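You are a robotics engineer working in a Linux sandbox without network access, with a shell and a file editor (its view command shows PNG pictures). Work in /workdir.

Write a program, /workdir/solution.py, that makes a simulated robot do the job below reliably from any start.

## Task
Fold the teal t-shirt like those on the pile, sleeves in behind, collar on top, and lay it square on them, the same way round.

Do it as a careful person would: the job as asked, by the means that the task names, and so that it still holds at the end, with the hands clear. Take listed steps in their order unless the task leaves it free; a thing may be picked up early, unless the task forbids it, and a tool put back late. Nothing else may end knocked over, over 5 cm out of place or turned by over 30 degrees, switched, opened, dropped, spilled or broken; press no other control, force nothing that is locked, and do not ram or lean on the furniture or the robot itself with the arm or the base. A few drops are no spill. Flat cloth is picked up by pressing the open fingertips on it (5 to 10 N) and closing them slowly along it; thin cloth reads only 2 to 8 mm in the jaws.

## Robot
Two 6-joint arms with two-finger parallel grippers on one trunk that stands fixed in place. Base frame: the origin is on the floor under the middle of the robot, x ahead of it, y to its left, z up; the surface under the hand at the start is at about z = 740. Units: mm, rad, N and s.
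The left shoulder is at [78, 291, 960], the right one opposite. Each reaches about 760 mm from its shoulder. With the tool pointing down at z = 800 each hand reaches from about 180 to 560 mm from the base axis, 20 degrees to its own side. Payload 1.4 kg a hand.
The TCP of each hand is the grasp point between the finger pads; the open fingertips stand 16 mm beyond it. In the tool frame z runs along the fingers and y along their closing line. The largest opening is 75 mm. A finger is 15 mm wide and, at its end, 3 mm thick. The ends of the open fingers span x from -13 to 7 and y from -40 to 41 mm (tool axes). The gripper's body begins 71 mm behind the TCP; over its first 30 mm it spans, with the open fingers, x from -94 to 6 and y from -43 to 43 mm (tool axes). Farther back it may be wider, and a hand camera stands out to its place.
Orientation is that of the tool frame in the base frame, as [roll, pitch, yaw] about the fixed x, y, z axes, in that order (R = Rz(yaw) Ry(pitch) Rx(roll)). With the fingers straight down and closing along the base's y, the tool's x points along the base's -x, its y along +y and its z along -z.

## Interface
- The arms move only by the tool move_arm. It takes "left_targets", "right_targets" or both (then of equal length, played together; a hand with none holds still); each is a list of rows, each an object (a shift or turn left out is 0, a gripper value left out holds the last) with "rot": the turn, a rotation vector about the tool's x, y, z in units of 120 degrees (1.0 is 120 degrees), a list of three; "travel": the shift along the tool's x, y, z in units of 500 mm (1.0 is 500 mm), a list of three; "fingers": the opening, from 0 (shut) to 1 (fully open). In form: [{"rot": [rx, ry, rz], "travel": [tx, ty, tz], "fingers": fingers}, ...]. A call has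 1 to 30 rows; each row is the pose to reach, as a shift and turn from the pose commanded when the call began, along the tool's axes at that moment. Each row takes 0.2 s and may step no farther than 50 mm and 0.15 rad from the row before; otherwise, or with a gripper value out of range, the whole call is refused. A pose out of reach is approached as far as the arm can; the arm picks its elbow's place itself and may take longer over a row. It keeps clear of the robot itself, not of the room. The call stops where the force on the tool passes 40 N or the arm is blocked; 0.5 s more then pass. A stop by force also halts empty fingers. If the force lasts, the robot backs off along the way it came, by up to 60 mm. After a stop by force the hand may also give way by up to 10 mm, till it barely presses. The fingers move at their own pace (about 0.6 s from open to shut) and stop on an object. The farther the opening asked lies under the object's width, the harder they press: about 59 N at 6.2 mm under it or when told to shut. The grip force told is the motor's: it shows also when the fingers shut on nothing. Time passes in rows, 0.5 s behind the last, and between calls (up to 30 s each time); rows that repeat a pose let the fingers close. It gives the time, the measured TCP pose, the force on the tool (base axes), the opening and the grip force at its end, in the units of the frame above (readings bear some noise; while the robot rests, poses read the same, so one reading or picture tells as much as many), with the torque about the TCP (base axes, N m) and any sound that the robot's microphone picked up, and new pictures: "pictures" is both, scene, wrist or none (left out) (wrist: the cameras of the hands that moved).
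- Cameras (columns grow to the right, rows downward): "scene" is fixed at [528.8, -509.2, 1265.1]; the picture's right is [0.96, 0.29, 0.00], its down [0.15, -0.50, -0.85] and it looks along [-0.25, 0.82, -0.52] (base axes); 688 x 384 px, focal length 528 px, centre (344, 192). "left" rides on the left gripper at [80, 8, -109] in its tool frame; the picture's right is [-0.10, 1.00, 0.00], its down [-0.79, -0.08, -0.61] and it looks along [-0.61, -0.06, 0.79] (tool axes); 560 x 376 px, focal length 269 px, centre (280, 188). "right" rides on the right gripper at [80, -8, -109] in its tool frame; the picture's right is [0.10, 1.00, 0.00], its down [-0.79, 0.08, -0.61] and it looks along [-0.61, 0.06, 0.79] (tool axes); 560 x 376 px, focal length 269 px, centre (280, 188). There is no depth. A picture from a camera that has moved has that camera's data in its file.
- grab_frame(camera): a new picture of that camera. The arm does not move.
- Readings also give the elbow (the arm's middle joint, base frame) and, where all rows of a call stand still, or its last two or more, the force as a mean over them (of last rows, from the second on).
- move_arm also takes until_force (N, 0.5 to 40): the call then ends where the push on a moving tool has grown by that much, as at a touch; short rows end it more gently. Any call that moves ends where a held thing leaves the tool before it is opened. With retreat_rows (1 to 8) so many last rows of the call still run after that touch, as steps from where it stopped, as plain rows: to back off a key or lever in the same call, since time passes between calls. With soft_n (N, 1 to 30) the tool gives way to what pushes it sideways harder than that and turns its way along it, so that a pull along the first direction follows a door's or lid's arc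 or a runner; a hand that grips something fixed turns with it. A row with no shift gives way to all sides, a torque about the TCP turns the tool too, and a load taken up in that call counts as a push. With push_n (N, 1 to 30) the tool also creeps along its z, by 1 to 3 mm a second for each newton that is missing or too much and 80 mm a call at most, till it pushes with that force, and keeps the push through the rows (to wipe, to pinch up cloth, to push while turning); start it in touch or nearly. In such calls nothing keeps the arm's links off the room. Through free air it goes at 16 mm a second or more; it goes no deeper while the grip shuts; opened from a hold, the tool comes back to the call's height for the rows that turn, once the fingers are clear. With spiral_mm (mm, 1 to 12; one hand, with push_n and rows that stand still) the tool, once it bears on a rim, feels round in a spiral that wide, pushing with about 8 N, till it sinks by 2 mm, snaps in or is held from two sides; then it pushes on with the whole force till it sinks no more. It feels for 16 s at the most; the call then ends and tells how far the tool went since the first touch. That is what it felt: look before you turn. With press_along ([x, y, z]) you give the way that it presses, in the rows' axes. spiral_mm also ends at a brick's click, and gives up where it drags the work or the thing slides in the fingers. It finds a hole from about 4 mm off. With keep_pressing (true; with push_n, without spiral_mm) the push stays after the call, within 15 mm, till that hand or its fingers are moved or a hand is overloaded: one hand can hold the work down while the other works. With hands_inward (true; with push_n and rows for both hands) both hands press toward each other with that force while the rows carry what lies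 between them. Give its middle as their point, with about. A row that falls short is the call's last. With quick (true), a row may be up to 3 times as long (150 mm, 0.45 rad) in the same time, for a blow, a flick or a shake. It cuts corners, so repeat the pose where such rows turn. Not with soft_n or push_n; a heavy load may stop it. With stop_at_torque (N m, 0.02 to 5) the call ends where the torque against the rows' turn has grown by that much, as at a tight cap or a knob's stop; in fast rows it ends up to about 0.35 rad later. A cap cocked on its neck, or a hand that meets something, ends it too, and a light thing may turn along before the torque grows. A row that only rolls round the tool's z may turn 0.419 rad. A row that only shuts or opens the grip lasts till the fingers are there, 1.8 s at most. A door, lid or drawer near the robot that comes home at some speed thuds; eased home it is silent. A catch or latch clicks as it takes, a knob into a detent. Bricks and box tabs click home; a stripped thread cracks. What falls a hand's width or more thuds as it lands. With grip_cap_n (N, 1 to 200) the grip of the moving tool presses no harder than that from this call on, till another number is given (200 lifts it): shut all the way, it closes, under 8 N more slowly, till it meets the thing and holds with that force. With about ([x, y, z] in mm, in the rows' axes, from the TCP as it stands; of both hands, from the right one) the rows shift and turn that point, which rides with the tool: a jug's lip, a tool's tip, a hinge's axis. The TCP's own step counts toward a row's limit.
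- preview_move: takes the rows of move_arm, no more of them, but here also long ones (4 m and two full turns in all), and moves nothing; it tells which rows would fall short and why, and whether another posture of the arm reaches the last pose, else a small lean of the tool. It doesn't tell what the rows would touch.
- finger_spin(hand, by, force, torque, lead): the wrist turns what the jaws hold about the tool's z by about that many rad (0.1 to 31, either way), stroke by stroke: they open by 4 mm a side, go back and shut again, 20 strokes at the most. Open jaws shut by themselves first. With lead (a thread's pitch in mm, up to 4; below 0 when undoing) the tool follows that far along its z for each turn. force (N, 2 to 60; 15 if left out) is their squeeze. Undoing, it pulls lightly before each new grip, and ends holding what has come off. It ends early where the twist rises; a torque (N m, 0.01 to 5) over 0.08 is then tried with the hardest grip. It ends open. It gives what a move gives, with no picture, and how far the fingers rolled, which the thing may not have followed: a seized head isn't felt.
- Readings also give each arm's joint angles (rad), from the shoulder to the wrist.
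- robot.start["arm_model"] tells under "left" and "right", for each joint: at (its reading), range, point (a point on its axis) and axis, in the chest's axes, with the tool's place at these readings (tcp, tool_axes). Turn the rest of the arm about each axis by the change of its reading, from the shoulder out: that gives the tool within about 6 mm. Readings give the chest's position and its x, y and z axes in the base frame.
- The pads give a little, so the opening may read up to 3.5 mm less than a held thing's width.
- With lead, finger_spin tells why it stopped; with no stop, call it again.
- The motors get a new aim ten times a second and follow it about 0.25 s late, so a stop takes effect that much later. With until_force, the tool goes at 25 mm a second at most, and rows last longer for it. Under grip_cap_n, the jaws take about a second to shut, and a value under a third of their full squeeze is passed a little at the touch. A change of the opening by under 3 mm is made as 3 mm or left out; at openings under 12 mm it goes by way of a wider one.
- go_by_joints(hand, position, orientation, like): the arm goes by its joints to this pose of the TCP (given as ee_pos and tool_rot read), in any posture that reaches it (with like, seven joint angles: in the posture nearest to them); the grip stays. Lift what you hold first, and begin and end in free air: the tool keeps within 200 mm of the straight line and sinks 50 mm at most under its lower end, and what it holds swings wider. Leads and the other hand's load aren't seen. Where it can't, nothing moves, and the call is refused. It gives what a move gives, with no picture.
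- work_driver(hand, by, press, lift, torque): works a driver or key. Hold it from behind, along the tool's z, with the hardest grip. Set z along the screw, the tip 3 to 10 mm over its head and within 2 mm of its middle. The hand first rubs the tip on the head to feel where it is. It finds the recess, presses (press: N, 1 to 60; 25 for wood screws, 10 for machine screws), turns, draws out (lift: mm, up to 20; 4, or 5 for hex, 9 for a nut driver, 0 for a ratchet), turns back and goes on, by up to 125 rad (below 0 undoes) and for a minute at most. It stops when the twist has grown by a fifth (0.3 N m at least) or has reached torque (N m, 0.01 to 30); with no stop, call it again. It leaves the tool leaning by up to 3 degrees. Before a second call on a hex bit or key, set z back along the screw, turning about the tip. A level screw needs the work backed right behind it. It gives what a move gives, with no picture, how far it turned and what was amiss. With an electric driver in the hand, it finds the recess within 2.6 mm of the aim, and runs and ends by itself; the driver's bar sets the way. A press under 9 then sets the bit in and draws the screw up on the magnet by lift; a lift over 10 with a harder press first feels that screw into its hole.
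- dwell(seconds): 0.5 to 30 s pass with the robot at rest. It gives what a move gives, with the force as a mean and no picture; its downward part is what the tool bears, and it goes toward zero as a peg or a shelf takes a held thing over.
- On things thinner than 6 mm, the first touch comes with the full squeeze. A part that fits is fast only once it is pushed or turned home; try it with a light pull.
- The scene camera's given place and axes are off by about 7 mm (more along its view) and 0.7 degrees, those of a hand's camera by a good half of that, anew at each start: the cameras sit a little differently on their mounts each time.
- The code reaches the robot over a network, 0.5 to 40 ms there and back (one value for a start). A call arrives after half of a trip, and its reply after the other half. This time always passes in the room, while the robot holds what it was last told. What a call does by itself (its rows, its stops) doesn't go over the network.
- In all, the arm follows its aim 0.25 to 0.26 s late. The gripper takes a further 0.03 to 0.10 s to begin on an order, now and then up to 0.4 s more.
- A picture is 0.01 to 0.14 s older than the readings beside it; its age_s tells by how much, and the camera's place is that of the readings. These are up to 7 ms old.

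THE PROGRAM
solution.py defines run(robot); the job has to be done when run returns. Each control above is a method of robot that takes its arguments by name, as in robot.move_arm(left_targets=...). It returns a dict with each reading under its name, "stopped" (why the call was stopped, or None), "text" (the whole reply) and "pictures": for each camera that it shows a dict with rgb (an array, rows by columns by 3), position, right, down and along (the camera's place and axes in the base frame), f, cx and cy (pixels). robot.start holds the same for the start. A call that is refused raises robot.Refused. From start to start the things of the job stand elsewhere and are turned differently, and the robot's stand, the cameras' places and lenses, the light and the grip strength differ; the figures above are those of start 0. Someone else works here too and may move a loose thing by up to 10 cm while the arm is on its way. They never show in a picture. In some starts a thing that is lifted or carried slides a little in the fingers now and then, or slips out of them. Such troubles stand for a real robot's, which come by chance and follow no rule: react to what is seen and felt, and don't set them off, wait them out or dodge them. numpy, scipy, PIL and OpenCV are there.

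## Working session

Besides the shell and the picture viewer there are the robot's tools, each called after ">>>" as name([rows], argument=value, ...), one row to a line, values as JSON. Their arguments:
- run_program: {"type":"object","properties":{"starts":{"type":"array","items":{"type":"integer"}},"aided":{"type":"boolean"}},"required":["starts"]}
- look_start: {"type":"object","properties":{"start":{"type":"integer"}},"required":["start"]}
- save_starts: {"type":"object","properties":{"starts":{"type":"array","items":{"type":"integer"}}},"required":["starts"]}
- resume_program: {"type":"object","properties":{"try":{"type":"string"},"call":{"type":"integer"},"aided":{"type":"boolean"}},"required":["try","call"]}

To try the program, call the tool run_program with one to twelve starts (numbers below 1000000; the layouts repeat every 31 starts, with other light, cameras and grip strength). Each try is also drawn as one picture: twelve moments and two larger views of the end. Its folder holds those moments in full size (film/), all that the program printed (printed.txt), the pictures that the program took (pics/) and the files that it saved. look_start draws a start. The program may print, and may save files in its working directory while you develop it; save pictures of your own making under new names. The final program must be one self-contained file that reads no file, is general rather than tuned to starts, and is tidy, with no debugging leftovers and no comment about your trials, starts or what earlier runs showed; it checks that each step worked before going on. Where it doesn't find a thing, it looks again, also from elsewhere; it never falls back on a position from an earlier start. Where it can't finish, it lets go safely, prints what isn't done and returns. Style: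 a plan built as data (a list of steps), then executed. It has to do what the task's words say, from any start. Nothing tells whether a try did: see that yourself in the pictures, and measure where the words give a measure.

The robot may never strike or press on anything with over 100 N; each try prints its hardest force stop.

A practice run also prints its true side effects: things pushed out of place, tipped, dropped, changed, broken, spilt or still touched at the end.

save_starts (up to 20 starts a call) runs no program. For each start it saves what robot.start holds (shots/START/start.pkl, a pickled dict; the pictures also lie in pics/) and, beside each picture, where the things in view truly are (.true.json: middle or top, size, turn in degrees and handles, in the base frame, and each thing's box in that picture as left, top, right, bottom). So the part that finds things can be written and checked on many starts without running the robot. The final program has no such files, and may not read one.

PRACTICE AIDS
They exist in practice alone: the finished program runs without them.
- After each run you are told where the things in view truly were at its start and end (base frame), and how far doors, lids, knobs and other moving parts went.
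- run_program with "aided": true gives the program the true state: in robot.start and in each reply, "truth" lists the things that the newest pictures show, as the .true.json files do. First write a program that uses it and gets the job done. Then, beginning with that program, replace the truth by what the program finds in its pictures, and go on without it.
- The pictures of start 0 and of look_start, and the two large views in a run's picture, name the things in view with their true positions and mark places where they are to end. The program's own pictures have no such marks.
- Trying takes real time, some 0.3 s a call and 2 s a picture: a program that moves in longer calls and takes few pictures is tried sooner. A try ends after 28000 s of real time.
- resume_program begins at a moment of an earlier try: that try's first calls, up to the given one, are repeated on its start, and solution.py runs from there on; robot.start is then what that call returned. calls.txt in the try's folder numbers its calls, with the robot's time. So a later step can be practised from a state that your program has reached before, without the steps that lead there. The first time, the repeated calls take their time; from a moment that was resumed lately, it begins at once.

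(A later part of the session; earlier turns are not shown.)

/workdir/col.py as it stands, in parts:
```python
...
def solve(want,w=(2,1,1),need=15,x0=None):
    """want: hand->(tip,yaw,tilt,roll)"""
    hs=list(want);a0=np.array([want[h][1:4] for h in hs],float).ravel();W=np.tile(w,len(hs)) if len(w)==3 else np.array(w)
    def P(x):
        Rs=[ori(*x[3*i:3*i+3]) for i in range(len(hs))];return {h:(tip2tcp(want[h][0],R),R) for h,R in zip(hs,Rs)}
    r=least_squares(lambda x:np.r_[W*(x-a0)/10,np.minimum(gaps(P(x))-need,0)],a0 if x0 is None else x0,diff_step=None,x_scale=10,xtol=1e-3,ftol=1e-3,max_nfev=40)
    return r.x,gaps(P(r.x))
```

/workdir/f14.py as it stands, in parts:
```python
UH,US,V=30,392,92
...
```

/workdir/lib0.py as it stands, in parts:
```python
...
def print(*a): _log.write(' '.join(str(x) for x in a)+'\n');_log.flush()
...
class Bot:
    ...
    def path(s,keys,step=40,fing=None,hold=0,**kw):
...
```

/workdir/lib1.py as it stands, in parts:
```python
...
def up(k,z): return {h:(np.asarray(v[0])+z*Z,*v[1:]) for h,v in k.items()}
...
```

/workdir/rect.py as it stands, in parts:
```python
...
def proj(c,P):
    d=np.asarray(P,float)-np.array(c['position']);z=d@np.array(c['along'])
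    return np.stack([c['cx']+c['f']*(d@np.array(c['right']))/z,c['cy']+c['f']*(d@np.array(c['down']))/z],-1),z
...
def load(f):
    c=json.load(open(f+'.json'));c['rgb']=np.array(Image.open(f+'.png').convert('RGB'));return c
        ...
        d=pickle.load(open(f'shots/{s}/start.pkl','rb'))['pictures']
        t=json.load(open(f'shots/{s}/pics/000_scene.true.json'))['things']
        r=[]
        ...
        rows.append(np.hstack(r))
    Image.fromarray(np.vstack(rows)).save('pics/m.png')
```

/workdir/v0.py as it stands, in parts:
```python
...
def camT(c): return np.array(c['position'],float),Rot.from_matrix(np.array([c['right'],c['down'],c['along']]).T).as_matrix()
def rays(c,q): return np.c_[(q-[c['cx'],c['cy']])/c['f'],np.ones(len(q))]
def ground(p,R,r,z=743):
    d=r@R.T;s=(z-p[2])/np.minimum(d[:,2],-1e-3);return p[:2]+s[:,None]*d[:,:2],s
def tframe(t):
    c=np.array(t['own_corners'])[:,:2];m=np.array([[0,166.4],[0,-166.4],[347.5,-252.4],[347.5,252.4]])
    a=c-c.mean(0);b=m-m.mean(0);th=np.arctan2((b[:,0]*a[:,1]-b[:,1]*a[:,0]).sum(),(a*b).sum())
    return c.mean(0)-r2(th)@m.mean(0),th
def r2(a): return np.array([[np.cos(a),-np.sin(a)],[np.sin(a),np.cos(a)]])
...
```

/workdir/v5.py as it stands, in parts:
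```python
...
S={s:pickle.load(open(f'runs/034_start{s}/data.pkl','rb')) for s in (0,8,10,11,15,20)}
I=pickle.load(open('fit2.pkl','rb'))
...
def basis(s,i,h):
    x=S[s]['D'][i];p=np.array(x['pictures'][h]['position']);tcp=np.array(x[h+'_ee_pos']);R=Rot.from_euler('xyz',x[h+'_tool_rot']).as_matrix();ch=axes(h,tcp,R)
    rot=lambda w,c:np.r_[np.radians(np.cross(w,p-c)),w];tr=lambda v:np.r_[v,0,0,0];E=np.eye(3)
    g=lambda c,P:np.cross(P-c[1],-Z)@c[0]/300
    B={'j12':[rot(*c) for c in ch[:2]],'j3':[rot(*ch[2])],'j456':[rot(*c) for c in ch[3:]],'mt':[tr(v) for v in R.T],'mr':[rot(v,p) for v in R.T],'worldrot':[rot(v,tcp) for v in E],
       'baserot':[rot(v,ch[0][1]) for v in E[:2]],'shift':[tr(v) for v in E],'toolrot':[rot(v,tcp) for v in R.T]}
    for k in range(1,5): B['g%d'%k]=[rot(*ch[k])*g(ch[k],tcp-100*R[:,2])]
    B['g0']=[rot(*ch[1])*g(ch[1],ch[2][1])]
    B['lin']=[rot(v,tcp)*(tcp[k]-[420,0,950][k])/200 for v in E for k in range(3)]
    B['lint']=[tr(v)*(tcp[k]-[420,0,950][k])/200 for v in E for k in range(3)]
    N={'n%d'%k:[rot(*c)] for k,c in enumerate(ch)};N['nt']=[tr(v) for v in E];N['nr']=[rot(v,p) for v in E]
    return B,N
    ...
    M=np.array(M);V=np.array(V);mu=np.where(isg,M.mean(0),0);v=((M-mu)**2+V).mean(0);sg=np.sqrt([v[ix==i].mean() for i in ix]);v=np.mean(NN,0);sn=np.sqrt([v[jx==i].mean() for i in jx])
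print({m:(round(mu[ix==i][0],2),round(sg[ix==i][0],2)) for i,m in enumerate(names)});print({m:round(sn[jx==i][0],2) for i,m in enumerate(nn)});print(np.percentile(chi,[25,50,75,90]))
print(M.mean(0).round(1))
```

```bash
cd /workdir && cat >> v5.py <<'P'
np.set_printoptions(linewidth=200,suppress=True)
for m in('j12','j456','mt','baserot','shift','g3'): print(m,M[:,ix==names.index(m)].round(1).T.tolist())
for s in S: print(s,S[s]['D'][0]['chest position'],S[s]['D'][0]['chest axes'],S[s]['shirt']['own_corners'],S[s]['shirt']['neck'])
_,F,OA=pickle.load(open('fit1.pkl','rb'));print(OA)
P
python3 v5.py | tail -14
```

```text
  0.1 -0.7 -0.3 -0.8]
j12 [[0.4, 0.0, 0.0, -0.2, 0.3, 0.2, -0.2, 0.0, 0.1, 0.6, -0.5, 0.1], [0.1, -0.1, 0.3, 0.0, -0.2, 0.0, 0.4, -0.2, 0.0, -0.1, 0.2, -0.1]]
j456 [[0.1, 2.7, 3.6, 1.6, -2.1, -0.7, -0.4, 2.3, 1.4, -3.2, 4.0, 0.7], [1.9, 0.5, -0.1, 0.1, 2.2, 1.4, -1.1, -0.1, 0.4, 2.6, -1.5, 0.1], [0.1, -1.3, -0.6, -1.4, 1.3, -1.0, 0.4, 1.2, 4.1, 1.2, -0.6, 1.2]]
mt [[0.1, 2.6, 7.4, 4.4, 0.7, -0.7, -3.4, 4.7, 2.1, 1.2, -4.8, 0.3], [0.7, 1.0, 3.0, -4.6, -1.5, -2.4, 0.0, -2.7, -1.5, 1.3, 1.2, -2.1], [-4.3, 0.9, -4.5, 0.3, -0.4, -2.1, 2.0, -3.0, 2.8, 0.1, 3.0, -2.1]]
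baserot [[0.0, 0.1, 0.2, 0.3, 0.4, 0.1, 0.1, 0.1, -0.2, 0.2, 0.1, -0.1], [-0.5, -0.3, -0.6, -0.6, -0.5, -0.5, -0.8, -0.5, -0.3, -0.5, -0.7, -0.7]]
shift [[4.9, 12.7, 17.2, 8.4, -6.1, -2.0, -0.2, 9.8, 8.9, -13.3, 17.0, 3.9], [0.2, 3.6, -3.6, 4.7, 0.1, 3.9, -5.8, 0.6, -3.0, 5.4, -1.3, 2.2], [-3.0, -1.8, -4.9, -2.7, -1.2, 1.0, -2.1, -3.7, -3.4, 1.0, -8.6, -2.0]]
g3 [[0.9, 1.0, 1.3, 1.2, 0.7, 1.2, 0.7, 1.4, 0.9, 0.9, 1.5, 1.2]]
0 [-0.1, 0.0, 960.0] [[1.0, 0.0, 0.0], [0.0, 1.0, 0.0], [0.0, 0.0, 1.0]] [[236.0, 156.0, 742.0], [282.0, -174.0, 742.0], [637.0, -211.0, 743.0], [567.0, 289.0, 743.0]] [689.0, 51.0, 742.0]
8 [-0.1, -0.1, 960.0] [[1.0, 0.0, 0.0], [0.0, 1.0, 0.0], [0.0, 0.0, 1.0]] [[177.0, 220.0, 742.0], [228.0, -109.0, 742.0], [583.0, -141.0, 743.0], [505.0, 358.0, 743.0]] [631.0, 122.0, 742.0]
10 [0.1, -0.0, 960.0] [[1.0, 0.0004, 0.0], [-0.0004, 1.0, 0.0], [0.0, 0.0, 1.0]] [[211.0, 218.0, 742.0], [240.0, -113.0, 742.0], [592.0, -169.0, 743.0], [548.0, 334.0, 743.0]] [658.0, 90.0, 742.0]
11 [-0.1, 0.1, 959.8] [[1.0, 0.0, 0.0], [0.0, 1.0, 0.0], [0.0, 0.0, 1.0]] [[197.0, 181.0, 742.0], [215.0, -151.0, 742.0], [565.0, -219.0, 743.0], [538.0, 285.0, 743.0]] [640.0, 38.0, 742.0]
15 [0.1, 0.1, 959.9] [[1.0, 0.0004, 0.0], [-0.0004, 1.0, 0.0], [0.0, 0.0, 1.0]] [[171.0, 107.0, 742.0], [271.0, -210.0, 742.0], [627.0, -188.0, 743.0], [475.0, 293.0, 743.0]] [635.0, 79.0, 742.0]
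20 [-0.0, -0.0, 959.9] [[1.0, 0.0, 0.0], [0.0, 1.0, 0.0], [0.0, 0.0, 1.0]] [[219.0, 114.0, 742.0], [272.0, -214.0, 742.0], [628.0, -244.0, 743.0], [547.0, 254.0, 743.0]] [674.0, 19.0, 742.0]
{0: (array([259.,  -9.]), np.float64(0.13906734717808789)), 8: (array([202.5,  55.5]), np.float64(0.1545135942601883)), 10: (array([225.5,  52.5]), np.float64(0.08705832392064938)), 11: (array([206.,  15.]), np.float64(0.052785808622658914)), 15: (array([221. , -51.5]), np.float64(0.3056882566841803)), 20: (array([245.5, -50. ]), np.float64(0.16034603326515728))}
```

```bash
cd /workdir && cat > v6.py <<'P'
exec(open('v5.py').read().split("print({m:")[0])
np.set_printoptions(linewidth=200,suppress=True,precision=2)
J=np.c_[M[:,ix==names.index('j456')],M[:,ix==names.index('j12')],np.ones(12)];Y=M[:,ix==names.index('shift')].copy()
s=np.tile([1,-1],6);J[:,[1,2,3]]*=s[:,None];Y[:,1]*=s
c,*_=np.linalg.lstsq(J[:,[0,1,3,5]],Y,rcond=None);print(c);print((Y-J[:,[0,1,3,5]]@c).std(0))
P
python3 v6.py; python3 - <<'P'
import sys;sys.path.insert(0,'/workdir')
from v0 import *
from v3 import S,I
# flower position in the shirt frame, from calibrated pictures
_,F,OA=pickle.load(open('/workdir/fit1.pkl','rb'));out=[]
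for (s,i,h),(A,b,x) in I.items():
    c=S[s]['D'][i]['pictures'][h];o,a=OA[s];p,R=camT(c);p=p+x[:3];R=Rot.from_rotvec(np.radians(x[3:])).as_matrix()@R
    im=cv2.GaussianBlur(c['rgb'].astype('f4'),(0,0),.8);r,g,bl=im.transpose(2,0,1);t=r+g+bl+15
    pink=((r-g)/t>.04)&((bl-g)/t>-.03)
    n,lab,st,_=cv2.connectedComponentsWithStats(cv2.morphologyEx(pink.astype('u1'),cv2.MORPH_OPEN,np.ones((3,3))))
    best=None
    for k in range(1,n):
        if st[k,4]<200: continue
        ct=max(cv2.findContours((lab==k).astype('u1'),0,1)[0],key=len)[:,0]+.5
        U=(ground(p,R,rays(c,ct),744)[0]-o)@r2(a);m=cv2.moments(U.astype('f4'))
        if m['m00']>1000 and abs(m['m01']/m['m00'])<30 and abs(m['m10']/m['m00']-330)<50: out.append((m['m00'],m['m10']/m['m00'],m['m01']/m['m00']))
out=np.array(out);print(len(out),np.percentile(out,[10,25,50,75,90],axis=0).round(1))
P
```

```text
[[ 4.11  0.23 -1.02]
 [ 0.11  2.98 -1.9 ]
 [ 3.13 -9.4   8.5 ]
 [ 1.78 -2.78 -1.78]]
[0.71 0.84 1.04]
262 [[ 2.9206e+03  3.2170e+02 -3.0000e+00]
 [ 3.6487e+03  3.2270e+02 -1.6000e+00]
 [ 3.8627e+03  3.2310e+02 -2.0000e-01]
 [ 4.0005e+03  3.2360e+02  7.0000e-01]
 [ 4.0878e+03  3.2480e+02  2.4000e+00]]
```

```bash
cd /workdir && python3 - <<'P'
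from rect import *
from v0 import r2
import glob
def patch(c,o,a,z,half=150,s=.75):
    g=np.arange(half,-half,-s);U,V=np.meshgrid(g,g,indexing='ij');P=np.stack([U,V],-1)@r2(np.radians(a)).T+o
    uv,d=proj(c,np.dstack([P,0*U+z]));im=cv2.remap(c['rgb'],uv[...,0].astype('f4')-.5,uv[...,1].astype('f4')-.5,cv2.INTER_LINEAR)
    k=lambda u,v:(int((half-v)/s),int((half-u)/s));cv2.rectangle(im,k(114.5,94.5),k(-114.5,-94.5),(255,255,0),1);cv2.circle(im,k(0,0),2,(255,0,0),-1);return im
r=[]
for s in range(31):
    t=json.load(open(f'shots/{s}/pics/000_scene.true.json'))['things'];p=[x for x in t if x['name'].startswith('folded') and x['centre'][2]>765]
    if not p: continue
    p=p[0];c=load(f'shots/{s}/pics/000_scene');uv,_=proj(c,p['centre'])
    if 70<uv[0]<620 and 50<uv[1]<330: r.append(patch(c,np.array(p['centre'][:2]),p['yaw']+90,781));print(s,end=' ')
r=(r+[r[0]*0]*8)[:8]
Image.fromarray(np.vstack([np.hstack(r[:4]),np.hstack(r[4:])])).save('pics/m.png')
P
```

```text
4 5 10 13 14 15 20 21 25 27 30 
```

View /workdir/pics/m.png

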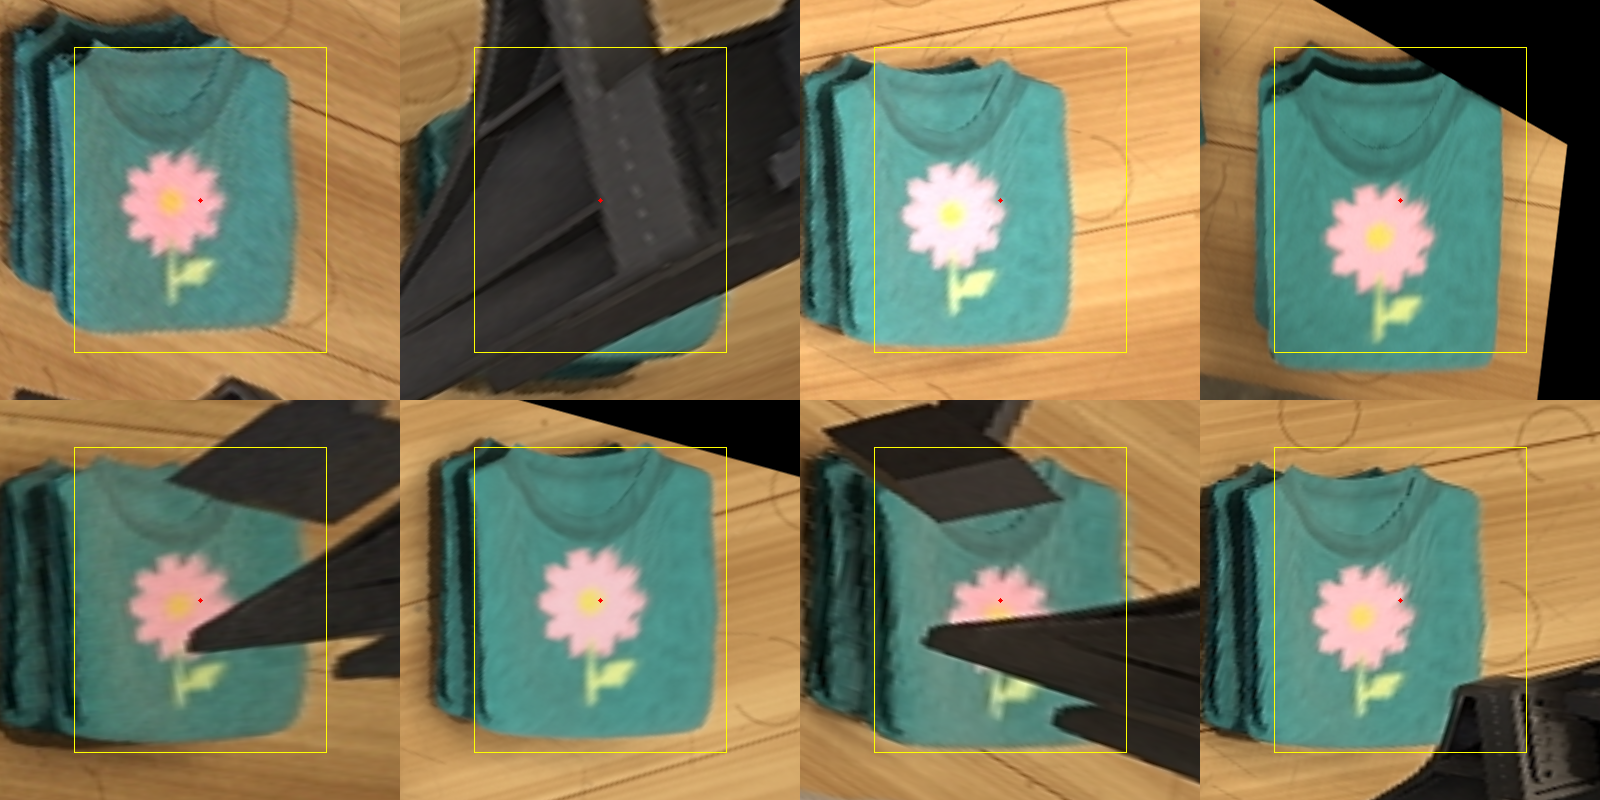

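```bash
cd /workdir
cat > p1_arm.py <<'E'
"""Fold a t-shirt like those on the pile and lay it square on them.

The shirt lies face up. Each fold is made by pinching the fold line with both hands, lifting it and
laying it down over the hanging flap, which so ends up behind. The right hand then draws the folded
shirt onto the pile, corner first.

Units are mm and degrees. A hand's pose is [x, y, z, yaw, tilt, roll]: the place of its fingertips,
its heading, and how far the fingers lean toward that heading and to the left of it.
On a shirt, u runs from the hem to the collar and v from its middle line to the left.
"""
from collections import namedtuple

import cv2
import numpy as np
from scipy.optimize import least_squares
from scipy.spatial.transform import Rotation

TABLE = 740.0
UP = np.array([0.0, 0.0, 1.0])
HANDS = ('left', 'right')


class Trouble(Exception):
    """A step did not work and can't be put right."""


# ---------------------------------------------------------------- geometry

def toward(angle):
    return np.array([np.cos(np.radians(angle)), np.sin(np.radians(angle)), 0.0])


def bearing(vector):
    return np.degrees(np.arctan2(vector[1], vector[0]))


def wrap(angle):
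    return (angle + 180) % 360 - 180


def turn(rotation_vector):
    return Rotation.from_rotvec(np.radians(rotation_vector)).as_matrix()


def turn_between(start, end):
    return np.degrees(Rotation.from_matrix(end @ start.T).as_rotvec())


class Frame(namedtuple('Frame', 'x y angle')):
    """Axes u and v that lie on the table."""

    def at(self, u, v=0.0, height=0.0):
        return np.array([self.x, self.y, TABLE + height]) + u * toward(self.angle) + v * toward(self.angle + 90)

    def axes(self):
        return np.array([toward(self.angle)[:2], toward(self.angle + 90)[:2]])

    def to_world(self, points):
        return np.asarray(points) @ self.axes() + [self.x, self.y]

    def to_local(self, points):
        return (np.asarray(points)[..., :2] - [self.x, self.y]) @ self.axes().T


# ---------------------------------------------------------------- the arms' build

ARM_BASE = {'left': np.array([60.0, 300.0, 960.0]), 'right': np.array([60.0, -300.0, 960.0])}
UPPER_ARM, FOREARM, ELBOW_KINK, WRIST_LINK = 264.0, 252.2, 0.24, 74.0
FINGERTIP = np.array([-3.0, 0.0, 16.0])
WRIST = np.array([-44.0, 0.0, -166.4])
CAMERA = np.array([80.0, 0.0, -109.0])
FINGERS_DOWN = np.diag([-1.0, 1.0, -1.0])
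# Balls that cover an arm: link (tool, wrist, forearm, upper arm), centre in the link's axes, radius.
BALLS = np.array([
    [0, -4, 37, 1, 22], [0, -4, -37, 1, 22], [0, -81, 52, -60, 26], [0, -81, -52, -60, 26],
    [0, -1, 59, -54, 19], [0, -1, -59, -54, 19], [0, -43, 0, -155, 43], [0, 90, 0, -121, 21],
    [1, -3, 0, -9, 46], [1, -66, 0, -4, 49], [1, -2, 0, -69, 61],
    [2, -8, 0, 221, 55], [2, -24, 0, 163, 46], [2, -51, 0, 25, 93], [3, 3, 0, 172, 55]], float)
HAND_BALLS = 11
CLEARANCE = 15.0


def pose_at(point, yaw, tilt=0.0, roll=0.0):
    return np.r_[point, yaw, tilt, roll].astype(float)


def raised(poses, height):
    return {hand: pose + np.r_[height * UP, 0, 0, 0] for hand, pose in poses.items()}


def tool_of(pose):
    """The TCP and the tool's axes for a pose."""
    axes = Rotation.from_euler('ZXY', [pose[3], pose[5], -pose[4]], degrees=True).as_matrix() @ FINGERS_DOWN
    return pose[:3] - axes @ FINGERTIP, axes


def pose_of(tcp, axes):
    yaw, roll, pitch = Rotation.from_matrix(axes @ FINGERS_DOWN).as_euler('ZXY', degrees=True)
    return pose_at(tcp + axes @ FINGERTIP, yaw, -pitch, roll)


class Posture:
    """How an arm stands when its tool is at a given place."""

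    def __init__(self, hand, tcp, axes):
        wrist, base = tcp + axes @ WRIST, ARM_BASE[hand]
        out = toward(bearing(wrist - base))
        across = np.array([-out[1], out[0], 0.0])

        def link(origin, lean):
            sin, cos = np.sin(lean), np.cos(lean)
            return np.array([out * cos - UP * sin, across, out * sin + UP * cos, origin]).T

        pitch = np.arctan2(axes[:, 2] @ out, axes[2, 2]) % (2 * np.pi)
        last = link(wrist, pitch)
        shoulder, knuckle = base + 20 * out, wrist - WRIST_LINK * last[:, 2]
        span = knuckle - shoulder
        length = np.linalg.norm(span)
        bend = np.arccos(np.clip((length ** 2 - UPPER_ARM ** 2 - FOREARM ** 2) / (2 * UPPER_ARM * FOREARM), -1, 1))
        lean = np.arctan2(span @ out, span[2]) - np.arctan2(FOREARM * np.sin(bend), UPPER_ARM + FOREARM * np.cos(bend))
        upper = link(shoulder, lean)
        elbow = shoulder + UPPER_ARM * upper[:, 2]
        spin = np.arctan2(np.linalg.det([last[:, 0], axes[:, 0], axes[:, 2]]), last[:, 0] @ axes[:, 0])
        self.links = np.array([np.c_[axes, tcp], last, link(elbow, lean + bend), upper])
        self.joints = [(UP, base), (across, shoulder), (across, elbow), (across, knuckle),
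                       (last[:, 0], wrist), (axes[:, 2], wrist)]
        self.slack = min(UPPER_ARM + FOREARM - length, 200 * min(
            lean + 1.5, 3.05 - bend - ELBOW_KINK, 1.536 - abs(pitch - lean - bend - ELBOW_KINK),
            1.53 - abs(np.arcsin(axes[:, 2] @ across)), 2.06 - abs(spin)))

    def balls(self):
        return np.einsum('kij,kj->ki', self.links[BALLS[:, 0].astype(int)], np.c_[BALLS[:, 1:4], np.ones(len(BALLS))])


def clearances(poses):
    """Room left to the joints' ends, the trunk, the table and the other arm."""
    room, balls, radius = [], [], BALLS[:, 4]
    for hand, pose in poses.items():
        posture = Posture(hand, *tool_of(pose))
        balls.append(posture.balls())
        x, y, z = balls[-1][:HAND_BALLS].T
        outside = np.c_[x - 154, abs(y) - 427, z - 854]
        beam = np.linalg.norm(np.maximum(outside, 0), axis=1) + np.minimum(outside.max(1), 0)
        column = np.linalg.norm([x - 44, abs(y) - 300, np.maximum(z - 968, 0)], axis=0) - 63
        room += [posture.slack, (np.minimum(beam, column) - radius[:HAND_BALLS]).min(),
                 (z - radius[:HAND_BALLS])[2:].min() - TABLE + 40]
    if len(balls) == 2:
        room.append((np.linalg.norm(balls[0][:, None] - balls[1], axis=-1) - radius - radius[:, None]).min() + 11)
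    return np.array(room)


def make_room(poses, others, shift=False, guess=None):
    """The nearest poses that leave room: turned and, with shift, also moved. Gives the change as well."""
    hands = list(poses)
    wanted = np.array([poses[hand] for hand in hands])
    first = 0 if shift else 3
    weights = np.tile([0.03, 0.03, 0.03, 0.2, 0.1, 0.25][first:], len(hands))

    def changed(change):
        return dict(zip(hands, wanted + np.pad(change.reshape(len(hands), -1), ((0, 0), (first, 0)))))

    def lack(change):
        return np.minimum(clearances({**others, **changed(change)}) - CLEARANCE, 0)

    change = np.zeros(len(weights))
    if lack(change).any():
        offset = 5.0  # keeps the solver's first steps from being tiny
        change = least_squares(lambda x: np.r_[weights * (x - offset), lack(x - offset)],
                               (change if guess is None else guess) + offset,
                               xtol=1e-3, ftol=1e-3, max_nfev=30).x - offset
    return changed(change), change


# ---------------------------------------------------------------- how far the readings are off

def _swing(axis, pivot, point):
    return np.r_[np.radians(np.cross(axis, point - pivot)), axis]


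def _slide(direction):
    return np.r_[direction, 0.0, 0.0, 0.0]


def error_modes(hand, tcp, axes, point, camera=False):
    """Ways in which an arm differs from its readings, each at its usual size.

    A column tells how a point that rides on the tool shifts and turns. The first is the arm's flex
    under its own weight; then come offsets of the joints and the base, slow drifts across the table,
    and the seat of the camera."""
    joints = Posture(hand, tcp, axes).joints
    home = ARM_BASE[hand] + [420.0, 0.0, -170.0]
    home_joints = Posture(hand, home, FINGERS_DOWN).joints

    def flex(index, load):
        axis, pivot = joints[index]
        return _swing(axis, pivot, point) * (np.cross(UP, load - pivot) @ axis) / 300

    mass = tcp - 100 * axes[:, 2]
    modes = [0.56 * flex(1, joints[2][1]) + 0.33 * flex(2, mass) + 1.08 * flex(3, mass) + 2.34 * flex(4, mass)
             + _swing(np.array([0.0, -0.5, 0.0]), ARM_BASE[hand], point) + _slide([2.0, 0.0, -2.0])]
    modes += [0.35 * flex(3, mass), 0.5 * flex(4, mass)]
    for size, joint, at_home in zip((0.4, 0.4, 0.3, 2.2, 2.0, 2.0), joints, home_joints):
        modes.append(size * (_swing(*joint, point) - _slide(_swing(*at_home, home)[:3])))
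    for axis in np.eye(3):
        modes += [3 * _slide(axis), 0.3 * _swing(axis, ARM_BASE[hand], point), 0.3 * _swing(axis, tcp, point)]
        for distance in (tcp - [420.0, 0.0, 950.0]) / 200:
            modes += [0.12 * distance * _swing(axis, tcp, point), 1.2 * distance * _slide(axis)]
    for axis in axes.T:
        modes += [camera * 2.6 * _slide(axis), camera * 0.2 * _swing(axis, point, point)]
    return np.array(modes).T


MODES = 42
SCENE_MODES = np.diag([5.0, 5.0, 5.0, 0.45, 0.45, 0.45])
UNKNOWNS = {'left': slice(0, MODES), 'right': slice(MODES, 2 * MODES), 'scene': slice(2 * MODES, 2 * MODES + 6)}


class Calibration:
    """A Gaussian belief about the errors of both arms and of the scene camera."""

    def __init__(self):
        self.mean = np.zeros(2 * MODES + 6)
        self.precision = np.eye(len(self.mean))
        for flex in (0, MODES):
            self.mean[flex], self.precision[flex, flex] = 1.0, 50.0

    def adjust(self, hand, pose, sign):
        """The true pose for one that is read (sign 1), or the reading for a true one (sign -1)."""
        tcp, axes = tool_of(pose)
        error = sign * error_modes(hand, tcp, axes, tcp) @ self.mean[UNKNOWNS[hand]]
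        return pose_of(tcp + error[:3], turn(error[3:]) @ axes)
E
cat > p2_eye.py <<'E'


# ---------------------------------------------------------------- pictures

FLOWER_U, FLOWER_AREA = 323.0, 3950.0
LEAF = np.array([-56.0, -12.0])


class View:
    """One picture, reduced to the cloth's edges against the wood and to the colours of its print."""

    def __init__(self, name, reply):
        picture = reply['pictures'][name]
        self.name = name
        self.place = np.array(picture['position'], float)
        self.axes = Rotation.from_matrix(np.array([picture[key] for key in ('right', 'down', 'along')]).T).as_matrix()
        self.focal, self.centre = picture['f'], np.array([picture['cx'], picture['cy']])
        self.modes = SCENE_MODES if name == 'scene' else error_modes(name, *read_tool(reply, name), self.place, True)
        red, green, blue = cv2.GaussianBlur(picture['rgb'].astype('f4'), (0, 0), 1.0).transpose(2, 0, 1)
        self._find_edges(red, green, blue)
        self._find_print(red, green, blue)

    def _rays(self, pixels):
        return np.c_[(pixels + 0.5 - self.centre) / self.focal, np.ones(len(pixels))]

    def _find_edges(self, red, green, blue):
        cool = (green + blue) / 2 - red
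        share = 2 * cool / (red + green + blue + 15)
        teal = (share > 0.2) & (green > 0.8 * blue) & (blue > 0.7 * green)
        wood = (share < -0.14) & (green > 1.08 * blue) & (red > green)
        rims = cv2.findContours((cool > 0).astype('u1'), cv2.RETR_LIST, cv2.CHAIN_APPROX_NONE)[0]
        pixels = np.vstack([np.zeros((0, 2), int)] + [rim[::3, 0] for rim in rims if len(rim) > 40])
        pixels = pixels[((pixels > 4) & (pixels < np.array(cool.shape[::-1]) - 5)).all(1)]

        def sample(image, at):
            return image[np.rint(at[:, 1]).astype(int), np.rint(at[:, 0]).astype(int)]

        slope = np.stack([sample(part, pixels) for part in np.gradient(cool)[::-1]], 1)
        steep = np.linalg.norm(slope, axis=1) + 1e-6
        inward = slope / steep[:, None]
        good = sample(teal, pixels + 4 * inward) & sample(wood, pixels - 4 * inward) & (steep > 2)
        pixels = pixels - inward * np.clip(sample(cool, pixels) / steep, 0, 1.5)[:, None]
        self.edge_rays = self._rays(pixels[good])
        outward = np.c_[-inward[good], (inward[good] * self.edge_rays[:, :2]).sum(1)]
        self.edge_normals = outward / np.linalg.norm(outward, axis=1)[:, None]

    def _find_print(self, red, green, blue):
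        total = red + green + blue + 15
        pink = ((red - green) / total > 0.015) & ((blue - green) / total > -0.02)
        pink = cv2.morphologyEx(pink.astype('u1'), cv2.MORPH_OPEN, np.ones((3, 3)))
        rims = cv2.findContours(pink, cv2.RETR_EXTERNAL, cv2.CHAIN_APPROX_NONE)[0]
        self.pink_rims = [self._rays(rim[:, 0]) for rim in rims if len(rim) > 40]
        leaf = ((green - blue) / total > 0.045) & ((green - red) / total > -0.012) & (red > 0.95 * blue)
        self.leaf_rays = self._rays(np.argwhere(leaf)[:, ::-1])

    def corrected(self, calibration):
        return self.moved(self.modes @ calibration.mean[UNKNOWNS[self.name]])

    def moved(self, error):
        return self.place + error[:3], turn(error[3:]) @ self.axes

    def flowers(self, calibration, height):
        """The flowers that show whole, taken to lie at this height: their rays and the frames they stand for."""
        place, axes = self.corrected(calibration)
        leaves, depth = cast(place, self.leaf_rays @ axes.T, TABLE + height)
        found = []
        for rim in self.pink_rims:
            points = cast(place, rim @ axes.T, TABLE + height)[0]
            shape = cv2.moments(points.astype('f4'))
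            if not 0.7 < shape['m00'] / FLOWER_AREA < 1.35:
                continue
            middle = np.array([shape['m10'], shape['m01']]) / shape['m00']
            spread = np.linalg.eigvalsh([[shape['mu20'], shape['mu11']], [shape['mu11'], shape['mu02']]])
            distance = np.linalg.norm(leaves - middle, axis=1)
            area = depth ** 3 / (place[2] - TABLE - height) / self.focal ** 2 * ((distance > 42) & (distance < 82))
            if spread[1] > 1.45 * spread[0] or area.sum() < 150:
                continue
            leaf = area @ leaves / area.sum()
            rays = (np.c_[[middle, leaf], [TABLE + height] * 2] - place) @ axes
            angle = wrap(bearing(leaf - middle) - bearing(LEAF))
            found.append((rays / rays[:, 2:], Frame(*(middle - FLOWER_U * toward(angle)[:2]), angle)))
        return found


def read_tool(reply, hand):
    return np.array(reply[hand + '_ee_pos'], float), Rotation.from_euler('xyz', reply[hand + '_tool_rot']).as_matrix()


def cast(place, rays, level):
    """Where rays from a place meet a level, and their depth there."""
    depth = (level - place[2]) / np.minimum(rays[:, 2], -1e-3)
    return place[:2] + depth[:, None] * rays[:, :2], depth


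# ---------------------------------------------------------------- the shirt's shape

BODY_HALF = 166.5
SLEEVE = [(262.6, 166.3), (247.3, 203.5), (335.7, 260.0), (345.7, 250.6), (401.7, 152.4)]
COLLAR = [(436.5, 66.0), (449.6, 53.0), (441.0, 41.0), (435.5, 20.0)]
NECK_U, COLLAR_U, SHOULDER_SLOPE = 434.0, 446.0, 0.403
LEFT, RIGHT = 1, -1

# How the shirt lies: which sides are folded behind, how thick it is, how round its edges are, how
# high its print lies, and how far its near end and its print may be from where they are expected.
Lay = namedtuple('Lay', 'folded thickness radius print_height end_doubt print_doubt')
FLAT = Lay((), 4.0, 2.0, 4.0, 0.1, 6.0)
ONE_SIDE = {side: Lay((side,), 10.0, 5.0, 9.0, 6.0, 4.0) for side in (LEFT, RIGHT)}
STRIP = Lay((LEFT, RIGHT), 16.0, 8.0, 14.0, 8.0, 3.0)
BUNDLE = Lay((LEFT, RIGHT), 26.0, 11.0, 26.0, 20.0, 3.0)
PILE = Lay((LEFT, RIGHT), 36.0, 8.0, 36.0, 8.0, 3.0)


class Shape:
    """A shirt's outline on the table.

    Its numbers are the frame of the hem's middle and, for the left and the right side, the u of the
    near end and the crease's distance from the middle line at the near end and at the shoulder."""

    def __init__(self, lay, frame, end=0.0, crease=88.0):
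        self.lay = lay
        self.numbers = np.r_[frame, end, crease, crease, end, crease, crease].astype(float)
        self.match = 0.0

    def with_numbers(self, numbers):
        shape = Shape(self.lay, self.frame)
        shape.numbers = np.array(numbers)
        return shape

    def moved_to(self, frame):
        return self.with_numbers(np.r_[frame, self.numbers[3:]])

    @property
    def frame(self):
        return Frame(*self.numbers[:3])

    def side(self, side):
        return self.numbers[3:6] if side == LEFT else self.numbers[6:9]

    def crease(self, side, u):
        end, near, far = self.side(side)
        return near + (far - near) * (u - end) / (428.0 - end)

    def outline(self):
        """Its corners, clockwise from the near left one."""
        halves = []
        for side in (LEFT, RIGHT):
            end, near, far = self.side(side)
            if side in self.lay.folded:
                corners = [(end, near), (COLLAR[0][0] - SHOULDER_SLOPE * (far - COLLAR[0][1]), far)]
            else:
                corners = [(end, BODY_HALF)] + SLEEVE
            halves.append(np.array(corners + COLLAR) * [1, side])
        return self.frame.to_world(np.vstack([halves[0], [(NECK_U, 0.0)], halves[1][::-1]]))

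    def marks(self):
        return self.frame.to_world([(FLOWER_U, 0.0), LEAF + (FLOWER_U, 0.0)])

    def doubt(self):
        return np.r_[200.0, 200.0, 30.0, np.tile([self.lay.end_doubt, 20.0, 20.0], 2)]

    def box(self):
        """The frame at the middle of a shirt with both sides folded, along its creases; its length and width."""
        (left_end, left_near, left_far), (right_end, right_near, right_far) = self.side(LEFT), self.side(RIGHT)
        near = self.frame.at((left_end + right_end) / 2, (left_near - right_near) / 2)
        far = self.frame.at(COLLAR_U, (left_far - right_far) / 2)
        width = (left_near + left_far + right_near + right_far) / 2
        return Frame(*(near + far)[:2] / 2, bearing(far - near)), np.linalg.norm(far - near), width


def edge_points(view, place, axes, lay):
    """A view's edges as points of the outline, allowing for its thickness and roundness."""
    rays, normals = view.edge_rays @ axes.T, view.edge_normals @ axes.T
    level = TABLE + np.where(normals[:, 2] > 0, lay.thickness - lay.radius, lay.radius) + lay.radius * normals[:, 2]
    points, depth = cast(place, rays, level)
    flat = np.linalg.norm(normals[:, :2], axis=1)[:, None]
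    return points + normals[:, :2] / flat * lay.radius * (1 - flat), normals[:, :2] / flat, rays, depth


def nearest_edges(points, facing, outline):
    """For each point the nearest edge that faces the same way: its index, the place on it, its normal, the distance."""
    steps = np.roll(outline, -1, 0) - outline
    lengths = np.linalg.norm(steps, axis=1) + 1e-9
    normals = np.c_[-steps[:, 1], steps[:, 0]] / lengths[:, None]
    offsets = points[:, None] - outline
    along = np.clip((offsets * steps).sum(2) / lengths ** 2, 0, 1)
    distance = np.linalg.norm(offsets - along[..., None] * steps, axis=2) + 1e3 * (facing @ normals.T < 0.6)
    edge, each = distance.argmin(1), np.arange(len(points))
    return edge, along[each, edge], normals[edge], distance[each, edge]


def fit_shape(views, guess, calibration, others=(), scales=(30, 20, 12, 8, 5, 3, 3, 2, 2, 2)):
    """Fits a shape, and the cameras' errors with it, to the views. Gives the shape and the new calibration.

    Edges that belong to the other shapes are left out. The shape's match is the share of the edges
    near it that lie on its outline."""
    count, shared = len(guess.numbers), len(calibration.mean)
    own = np.tile([0.7, 0.7, 0.7, 0.15, 0.15, 0.15], len(views))
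    start = np.r_[guess.numbers, calibration.mean, 0 * own]
    prior = np.diag(np.r_[guess.doubt(), np.ones(shared), own] ** -2.0)
    belief = slice(count, count + shared)
    prior[belief, belief] = calibration.precision
    state, lay = start.copy(), guess.lay
    flowers = [view.flowers(calibration, lay.print_height) for view in views]
    usable = [clear_of(view, calibration, others) for view in views]
    for scale in scales:
        shape = guess.with_numbers(state[:count])
        outline, marks = shape.outline(), shape.marks()
        nudged = [shape.with_numbers(shape.numbers + 0.01 * step) for step in np.eye(count)]
        outline_slope = np.stack([other.outline() - outline for other in nudged], -1) / 0.01
        marks_slope = np.stack([other.marks() - marks for other in nudged], -1) / 0.01
        hessian, gradient, gaps = prior.copy(), prior @ (state - start), []
        for index, view in enumerate(views):
            columns = np.r_[np.arange(shared)[UNKNOWNS[view.name]] + count, count + shared + 6 * index + np.arange(6)]
            modes = np.c_[view.modes, np.eye(6)]
            place, axes = view.moved(modes @ state[columns])
            points, facing, rays, depth = (part[usable[index]] for part in edge_points(view, place, axes, lay))
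            edge, along, normals, gap = nearest_edges(points, facing, outline)
            gaps.append(gap)
            misses = ((points - outline[edge]) * normals).sum(1)
            along = along[:, None, None]
            slopes = (1 - along) * outline_slope[edge] + along * np.roll(outline_slope, -1, 0)[edge]
            noise = np.hypot(1.5 * depth / view.focal * np.linalg.norm(rays, axis=1) / -rays[:, 2], 2 + lay.radius / 2)
            weights = (gap < max(3 * scale, 15)) / (noise ** 2 * (1 + (gap / max(scale, lay.radius / 2)) ** 2))
            for flower, frame in flowers[index]:
                if np.linalg.norm(frame.at(FLOWER_U)[:2] - marks[0]) < 70:
                    flower = np.repeat(flower @ axes.T, 2, 0)
                    seen, far = cast(place, flower, TABLE + lay.print_height)
                    rays, depth = np.r_[rays, flower], np.r_[depth, far]
                    normals, misses = np.r_[normals, np.eye(2), np.eye(2)], np.r_[misses, (seen[::2] - marks).ravel()]
                    slopes = np.r_[slopes, np.repeat(marks_slope, 2, 0)]
                    weights = np.r_[weights, [lay.print_doubt ** -2.0] * 4]
            shifts = np.c_[normals, -(normals * rays[:, :2]).sum(1) / rays[:, 2]]
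            by_camera = np.c_[shifts, np.radians(np.cross(depth[:, None] * rays, shifts))]
            jacobian = np.c_[-np.einsum('ni,nik->nk', normals, slopes), by_camera @ modes]
            columns = np.r_[np.arange(count), columns]
            hessian[np.ix_(columns, columns)] += jacobian.T @ (weights[:, None] * jacobian)
            gradient[columns] += jacobian.T @ (weights * misses)
        state -= np.linalg.solve(hessian, gradient)
    shape, gaps = guess.with_numbers(state[:count]), np.concatenate(gaps)
    shape.match = (gaps < 6 + lay.radius / 2).sum() / ((gaps < 120).sum() + 10)
    learned = Calibration()
    learned.mean, learned.precision = state[belief], np.linalg.inv(np.linalg.inv(hessian)[belief, belief])
    return shape, learned


def clear_of(view, calibration, shapes):
    """Which of a view's edges are near enough to use and belong to none of these shapes."""
    place, axes = view.corrected(calibration)
    rays = view.edge_rays @ axes.T
    clear = rays[:, 2] < -0.3 * np.linalg.norm(rays, axis=1)
    for shape in shapes:
        points, facing = edge_points(view, place, axes, shape.lay)[:2]
        clear &= nearest_edges(points, facing, shape.outline())[3] > 18
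    return clear
E
cat > t3.py <<'E'
exec(open('p1_arm.py').read()+open('p2_eye.py').read())
import pickle,json,time
from v0 import tframe
np.set_printoptions(linewidth=200,suppress=True,precision=1)
for s in (0,8,10,11,15,20):
    S=pickle.load(open(f'runs/034_start{s}/data.pkl','rb'));D=S['D'];o,a=tframe(S['shirt']);a=np.degrees(a)
    t0=time.time();V=[[View(c,d) for c in d['pictures']] for d in D];cal=Calibration()
    c0=[f for v in V[0]+V[1] for r,f in v.flowers(cal,4)];print(s,o,round(a,1),'cands',np.array(c0).round().tolist())
    f=min(c0,key=lambda f:np.hypot(f.x-o[0],f.y-o[1]))
    t0=time.time();sh,c1=fit_shape(V[0]+V[1]+V[2]+V[3],Shape(FLAT,f),cal);print('  fit',sh.numbers[:3]-[*o,a],round(sh.match,2),'t',round(time.time()-t0,2))
    sh2,c2=fit_shape(sum(V,[]),Shape(FLAT,f),cal);print('  all',sh2.numbers[:3]-[*o,a],round(sh2.match,2))
    for h,p in (('left',[620,92,740,0,22,0]),('right',[260,92,740,0,-8,0]),('right',[430,-68,740,90,35,0]),('right',[350,-520,780,-50,0,20])):
        p=np.array(p,float);print('    ',h,c2.adjust(h,p,1)-p,'few-all',c1.adjust(h,p,1)-c2.adjust(h,p,1))
    L=[]
    for v in sum(V,[]):
        for r,f in v.flowers(c2,4):
            pl,ax=v.corrected(c2);q=sh2.frame.to_local(cast(pl,r@ax.T,744)[0])
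            if abs(q[0,1])<40: L.append(np.r_[q[0],q[1]-q[0]])
    print('   flower',len(L),np.median(L,0),np.std(L,0))
E
python3 t3.py
```

```text
0 [258.4  -9.1] 8.0 cands [[270.0, -27.0, 11.0], [282.0, -72.0, 21.0], [270.0, -27.0, 10.0], [280.0, 10.0, 8.0], [66.0, -474.0, -2.0], [267.0, 2.0, 7.0]]
  fit [ 2.  -2.2 -0.2] 0.98 t 0.11
  all [ 0.4 -1.6 -0.1] 0.99
     left [ 3.6 -3.2 -4.1 -0.1 -0.8 -1.1] few-all [-3.   2.8  0.8 -0.2 -0.2 -0.2]
     right [  9.1 -12.6  -1.3   1.2  -0.5  -2.7] few-all [-1.4  0.5 -3.2 -0.  -0.3  0. ]
     right [ 2.4 -4.8 -4.5  0.8 -1.4  1.4] few-all [-0.4 -1.1 -2.3  0.1 -0.   0.4]
     right [ 2.   9.9 -3.1  0.2 -2.5 -0. ] few-all [ 2.1 -2.4 -0.1  0.   0.2 -0.2]
   flower 40 [323.5   0.  -55.3 -12.1] [ 0.9  1.3 15.2  5.7]
8 [201.6  55.3] 8.8 cands [[225.0, 39.0, 9.0], [209.0, 102.0, 3.0], [250.0, 42.0, 6.0]]
  fit [ 2.2  0.7 -0.1] 0.98 t 0.14
  all [ 1.1  2.1 -0. ] 0.98
     left [ -0.2   4.3 -14.3   0.4  -3.7   2. ] few-all [ 1.1  3.8  6.8  0.4  0.4 -0.4]
     right [10.6 -3.6 -1.   1.1 -0.3 -1.4] few-all [-3.6 -4.2 -3.6  0.1 -0.   0. ]
     right [ 4.7  1.  -3.2  0.9 -0.4  0.5] few-all [-1.4 -5.1 -1.3  0.1 -0.2  0.1]
     right [ 1.6  8.  -5.2  0.6 -1.3  0.6] few-all [ 1.5 -4.7  1.7  0.1  0.4 -0.4]
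   flower 38 [323.3  -0.2 -55.5 -11.7] [1.2 1.5 9.2 3.1]
10 [224.7  52.4] 5.0 cands [[62.0, -254.0, -11.0], [212.0, 94.0, -5.0], [69.0, -261.0, -12.0], [219.0, 80.0, -0.0], [82.0, -272.0, -6.0], [213.0, 66.0, 8.0]]
  fit [ 1.5  2.6 -0.1] 0.97 t 0.12
  all [ 0.7  3.  -0.1] 0.97
     left [ 1.9 -1.9 -0.1 -1.5  1.4 -1.3] few-all [-2.9  1.8  0.1  0.1 -0.3 -0.4]
     right [ 4.6  2.6 -1.2  1.3  2.3 -0.7] few-all [-1.6 -0.9 -1.5  0.  -0.2  0.1]
     right [ 1.9  4.3  1.3  0.7 -1.  -1.8] few-all [ 0.1 -1.9 -1.5  0.  -0.   0.2]
     right [-3.3  2.8 -2.6  1.4  1.  -0.7] few-all [ 2.7 -1.9  0.1  0.1  0.1 -0.2]
   flower 39 [323.6  -0.2 -55.6 -11.9] [1.  1.5 5.3 3.4]
11 [205.2  14.8] 3.0 cands [[203.0, 3.0, 5.0], [215.0, 12.0, 5.0], [203.0, -14.0, 8.0], [220.0, 24.0, 5.0], [195.0, 11.0, 4.0]]
  fit [ 1.4  1.7 -0. ] 0.98 t 0.15
  all [ 0.6  0.4 -0. ] 0.98
     left [ 2.3 -4.6 -3.1 -0.1  1.   1.6] few-all [-2.1  2.  -0.4  0.  -0.1  0.1]
     right [ 7.7 -9.6 -0.4 -1.3 -0.7 -2.2] few-all [-1.3 -1.8 -1.9  0.  -0.3 -0. ]
     right [ 0.6 -4.3 -2.9 -1.  -0.6  2.7] few-all [-0.2 -2.2  0.1  0.1  0.1  0.2]
     right [ 4.5  6.5 -0.9 -2.2 -2.9  0.6] few-all [2.6 0.1 1.7 0.1 0.  0.2]
   flower 43 [323.7  -0.3 -55.7 -11.5] [1.1 1.4 7.2 4.9]
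15 [220.3 -51.8] 17.5 cands [[134.0, -297.0, -18.0], [137.0, -318.0, -14.0], [127.0, -321.0, -14.0], [202.0, -61.0, 16.0], [250.0, -71.0, 21.0]]
  fit [4.5 0.9 0. ] 0.95 t 0.11
  all [ 1.4  1.1 -0.1] 0.97
     left [ 3.3  0.1 -7.6 -3.8 -1.7  1.8] few-all [-2.1  3.  -1.5  0.3  0.1 -0.3]
     right [ 0.5 12.9 -4.5 -0.2  4.6  0.9] few-all [-0.5  0.1  0.2  0.1 -0.3  0.1]
     right [ 0.3  7.5  2.  -0.9 -0.7 -3.3] few-all [ 0.6 -0.8  0.3  0.1  0.  -0.1]
     right [-6.4 -6.7 -4.1  0.5  2.8 -1.7] few-all [1.5 0.1 0.8 0.3 0.4 0.1]
   flower 41 [323.8  -0.  -55.6 -11.9] [0.7 1.1 7.  5.3]
20 [245.  -50.2] 9.2 cands [[250.0, -53.0, 7.0], [246.0, -53.0, 9.0]]
  fit [ 2.4 -2.5 -0.2] 0.94 t 0.13
  all [ 2.7 -3.1 -0.1] 0.96
     left [ -2.1   2.1 -14.6   0.2  -3.5   3.2] few-all [ 4.1  0.9 -0.2  0.1  0.4 -0.2]
     right [ 7.7 -6.9 -1.5 -1.3  0.5 -1. ] few-all [-4.   1.9  0.1  0.  -0.1  0. ]
     right [ 2.6 -4.9  0.1 -1.2 -0.3  0.9] few-all [-2.8  1.3 -0.1  0.1 -0.   0.1]
     right [ 2.9 -0.5  0.9 -1.7 -1.1  0.5] few-all [ 0.6  0.6 -0.3  0.1  0.2 -0.2]
   flower 42 [323.6   0.4 -55.7 -11.4] [ 4.4  3.5 15.9  8.6]
```

```bash
cd /workdir && cat > t4.py <<'E'
exec(open('p1_arm.py').read()+open('p2_eye.py').read())
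import pickle
from PIL import Image
np.set_printoptions(linewidth=200,suppress=True,precision=1)
T=[];ims=[]
for s in range(31):
    d=pickle.load(open(f'shots/{s}/start.pkl','rb'))
    for h in HANDS:
        p=d['pictures'][h];v=View(h,d);tcp,R=read_tool(d,h)
        for y in(-38,38):
            q=(tcp+R@[0,y,16]-v.place)@v.axes;px=q[:2]/q[2]*v.focal+v.centre;c=np.rint(px).astype(int)
            if s<16 and h=='right' or s<8: ims.append(cv2.resize(p['rgb'][c[1]-30:c[1]+30,c[0]-30:c[0]+30],None,fx=2.3,fy=2.3,interpolation=cv2.INTER_NEAREST))
    print(round(p['f']),end=' ')
Image.fromarray(np.vstack([np.hstack(ims[i:i+12]) for i in range(0,48,12)])).save('pics/m.png')
E
python3 t4.py
```

```text
269 269 269 269 269 269 269 269 269 269 269 269 269 269 269 269 269 269 269 269 269 269 269 269 269 269 269 269 269 269 269 
```

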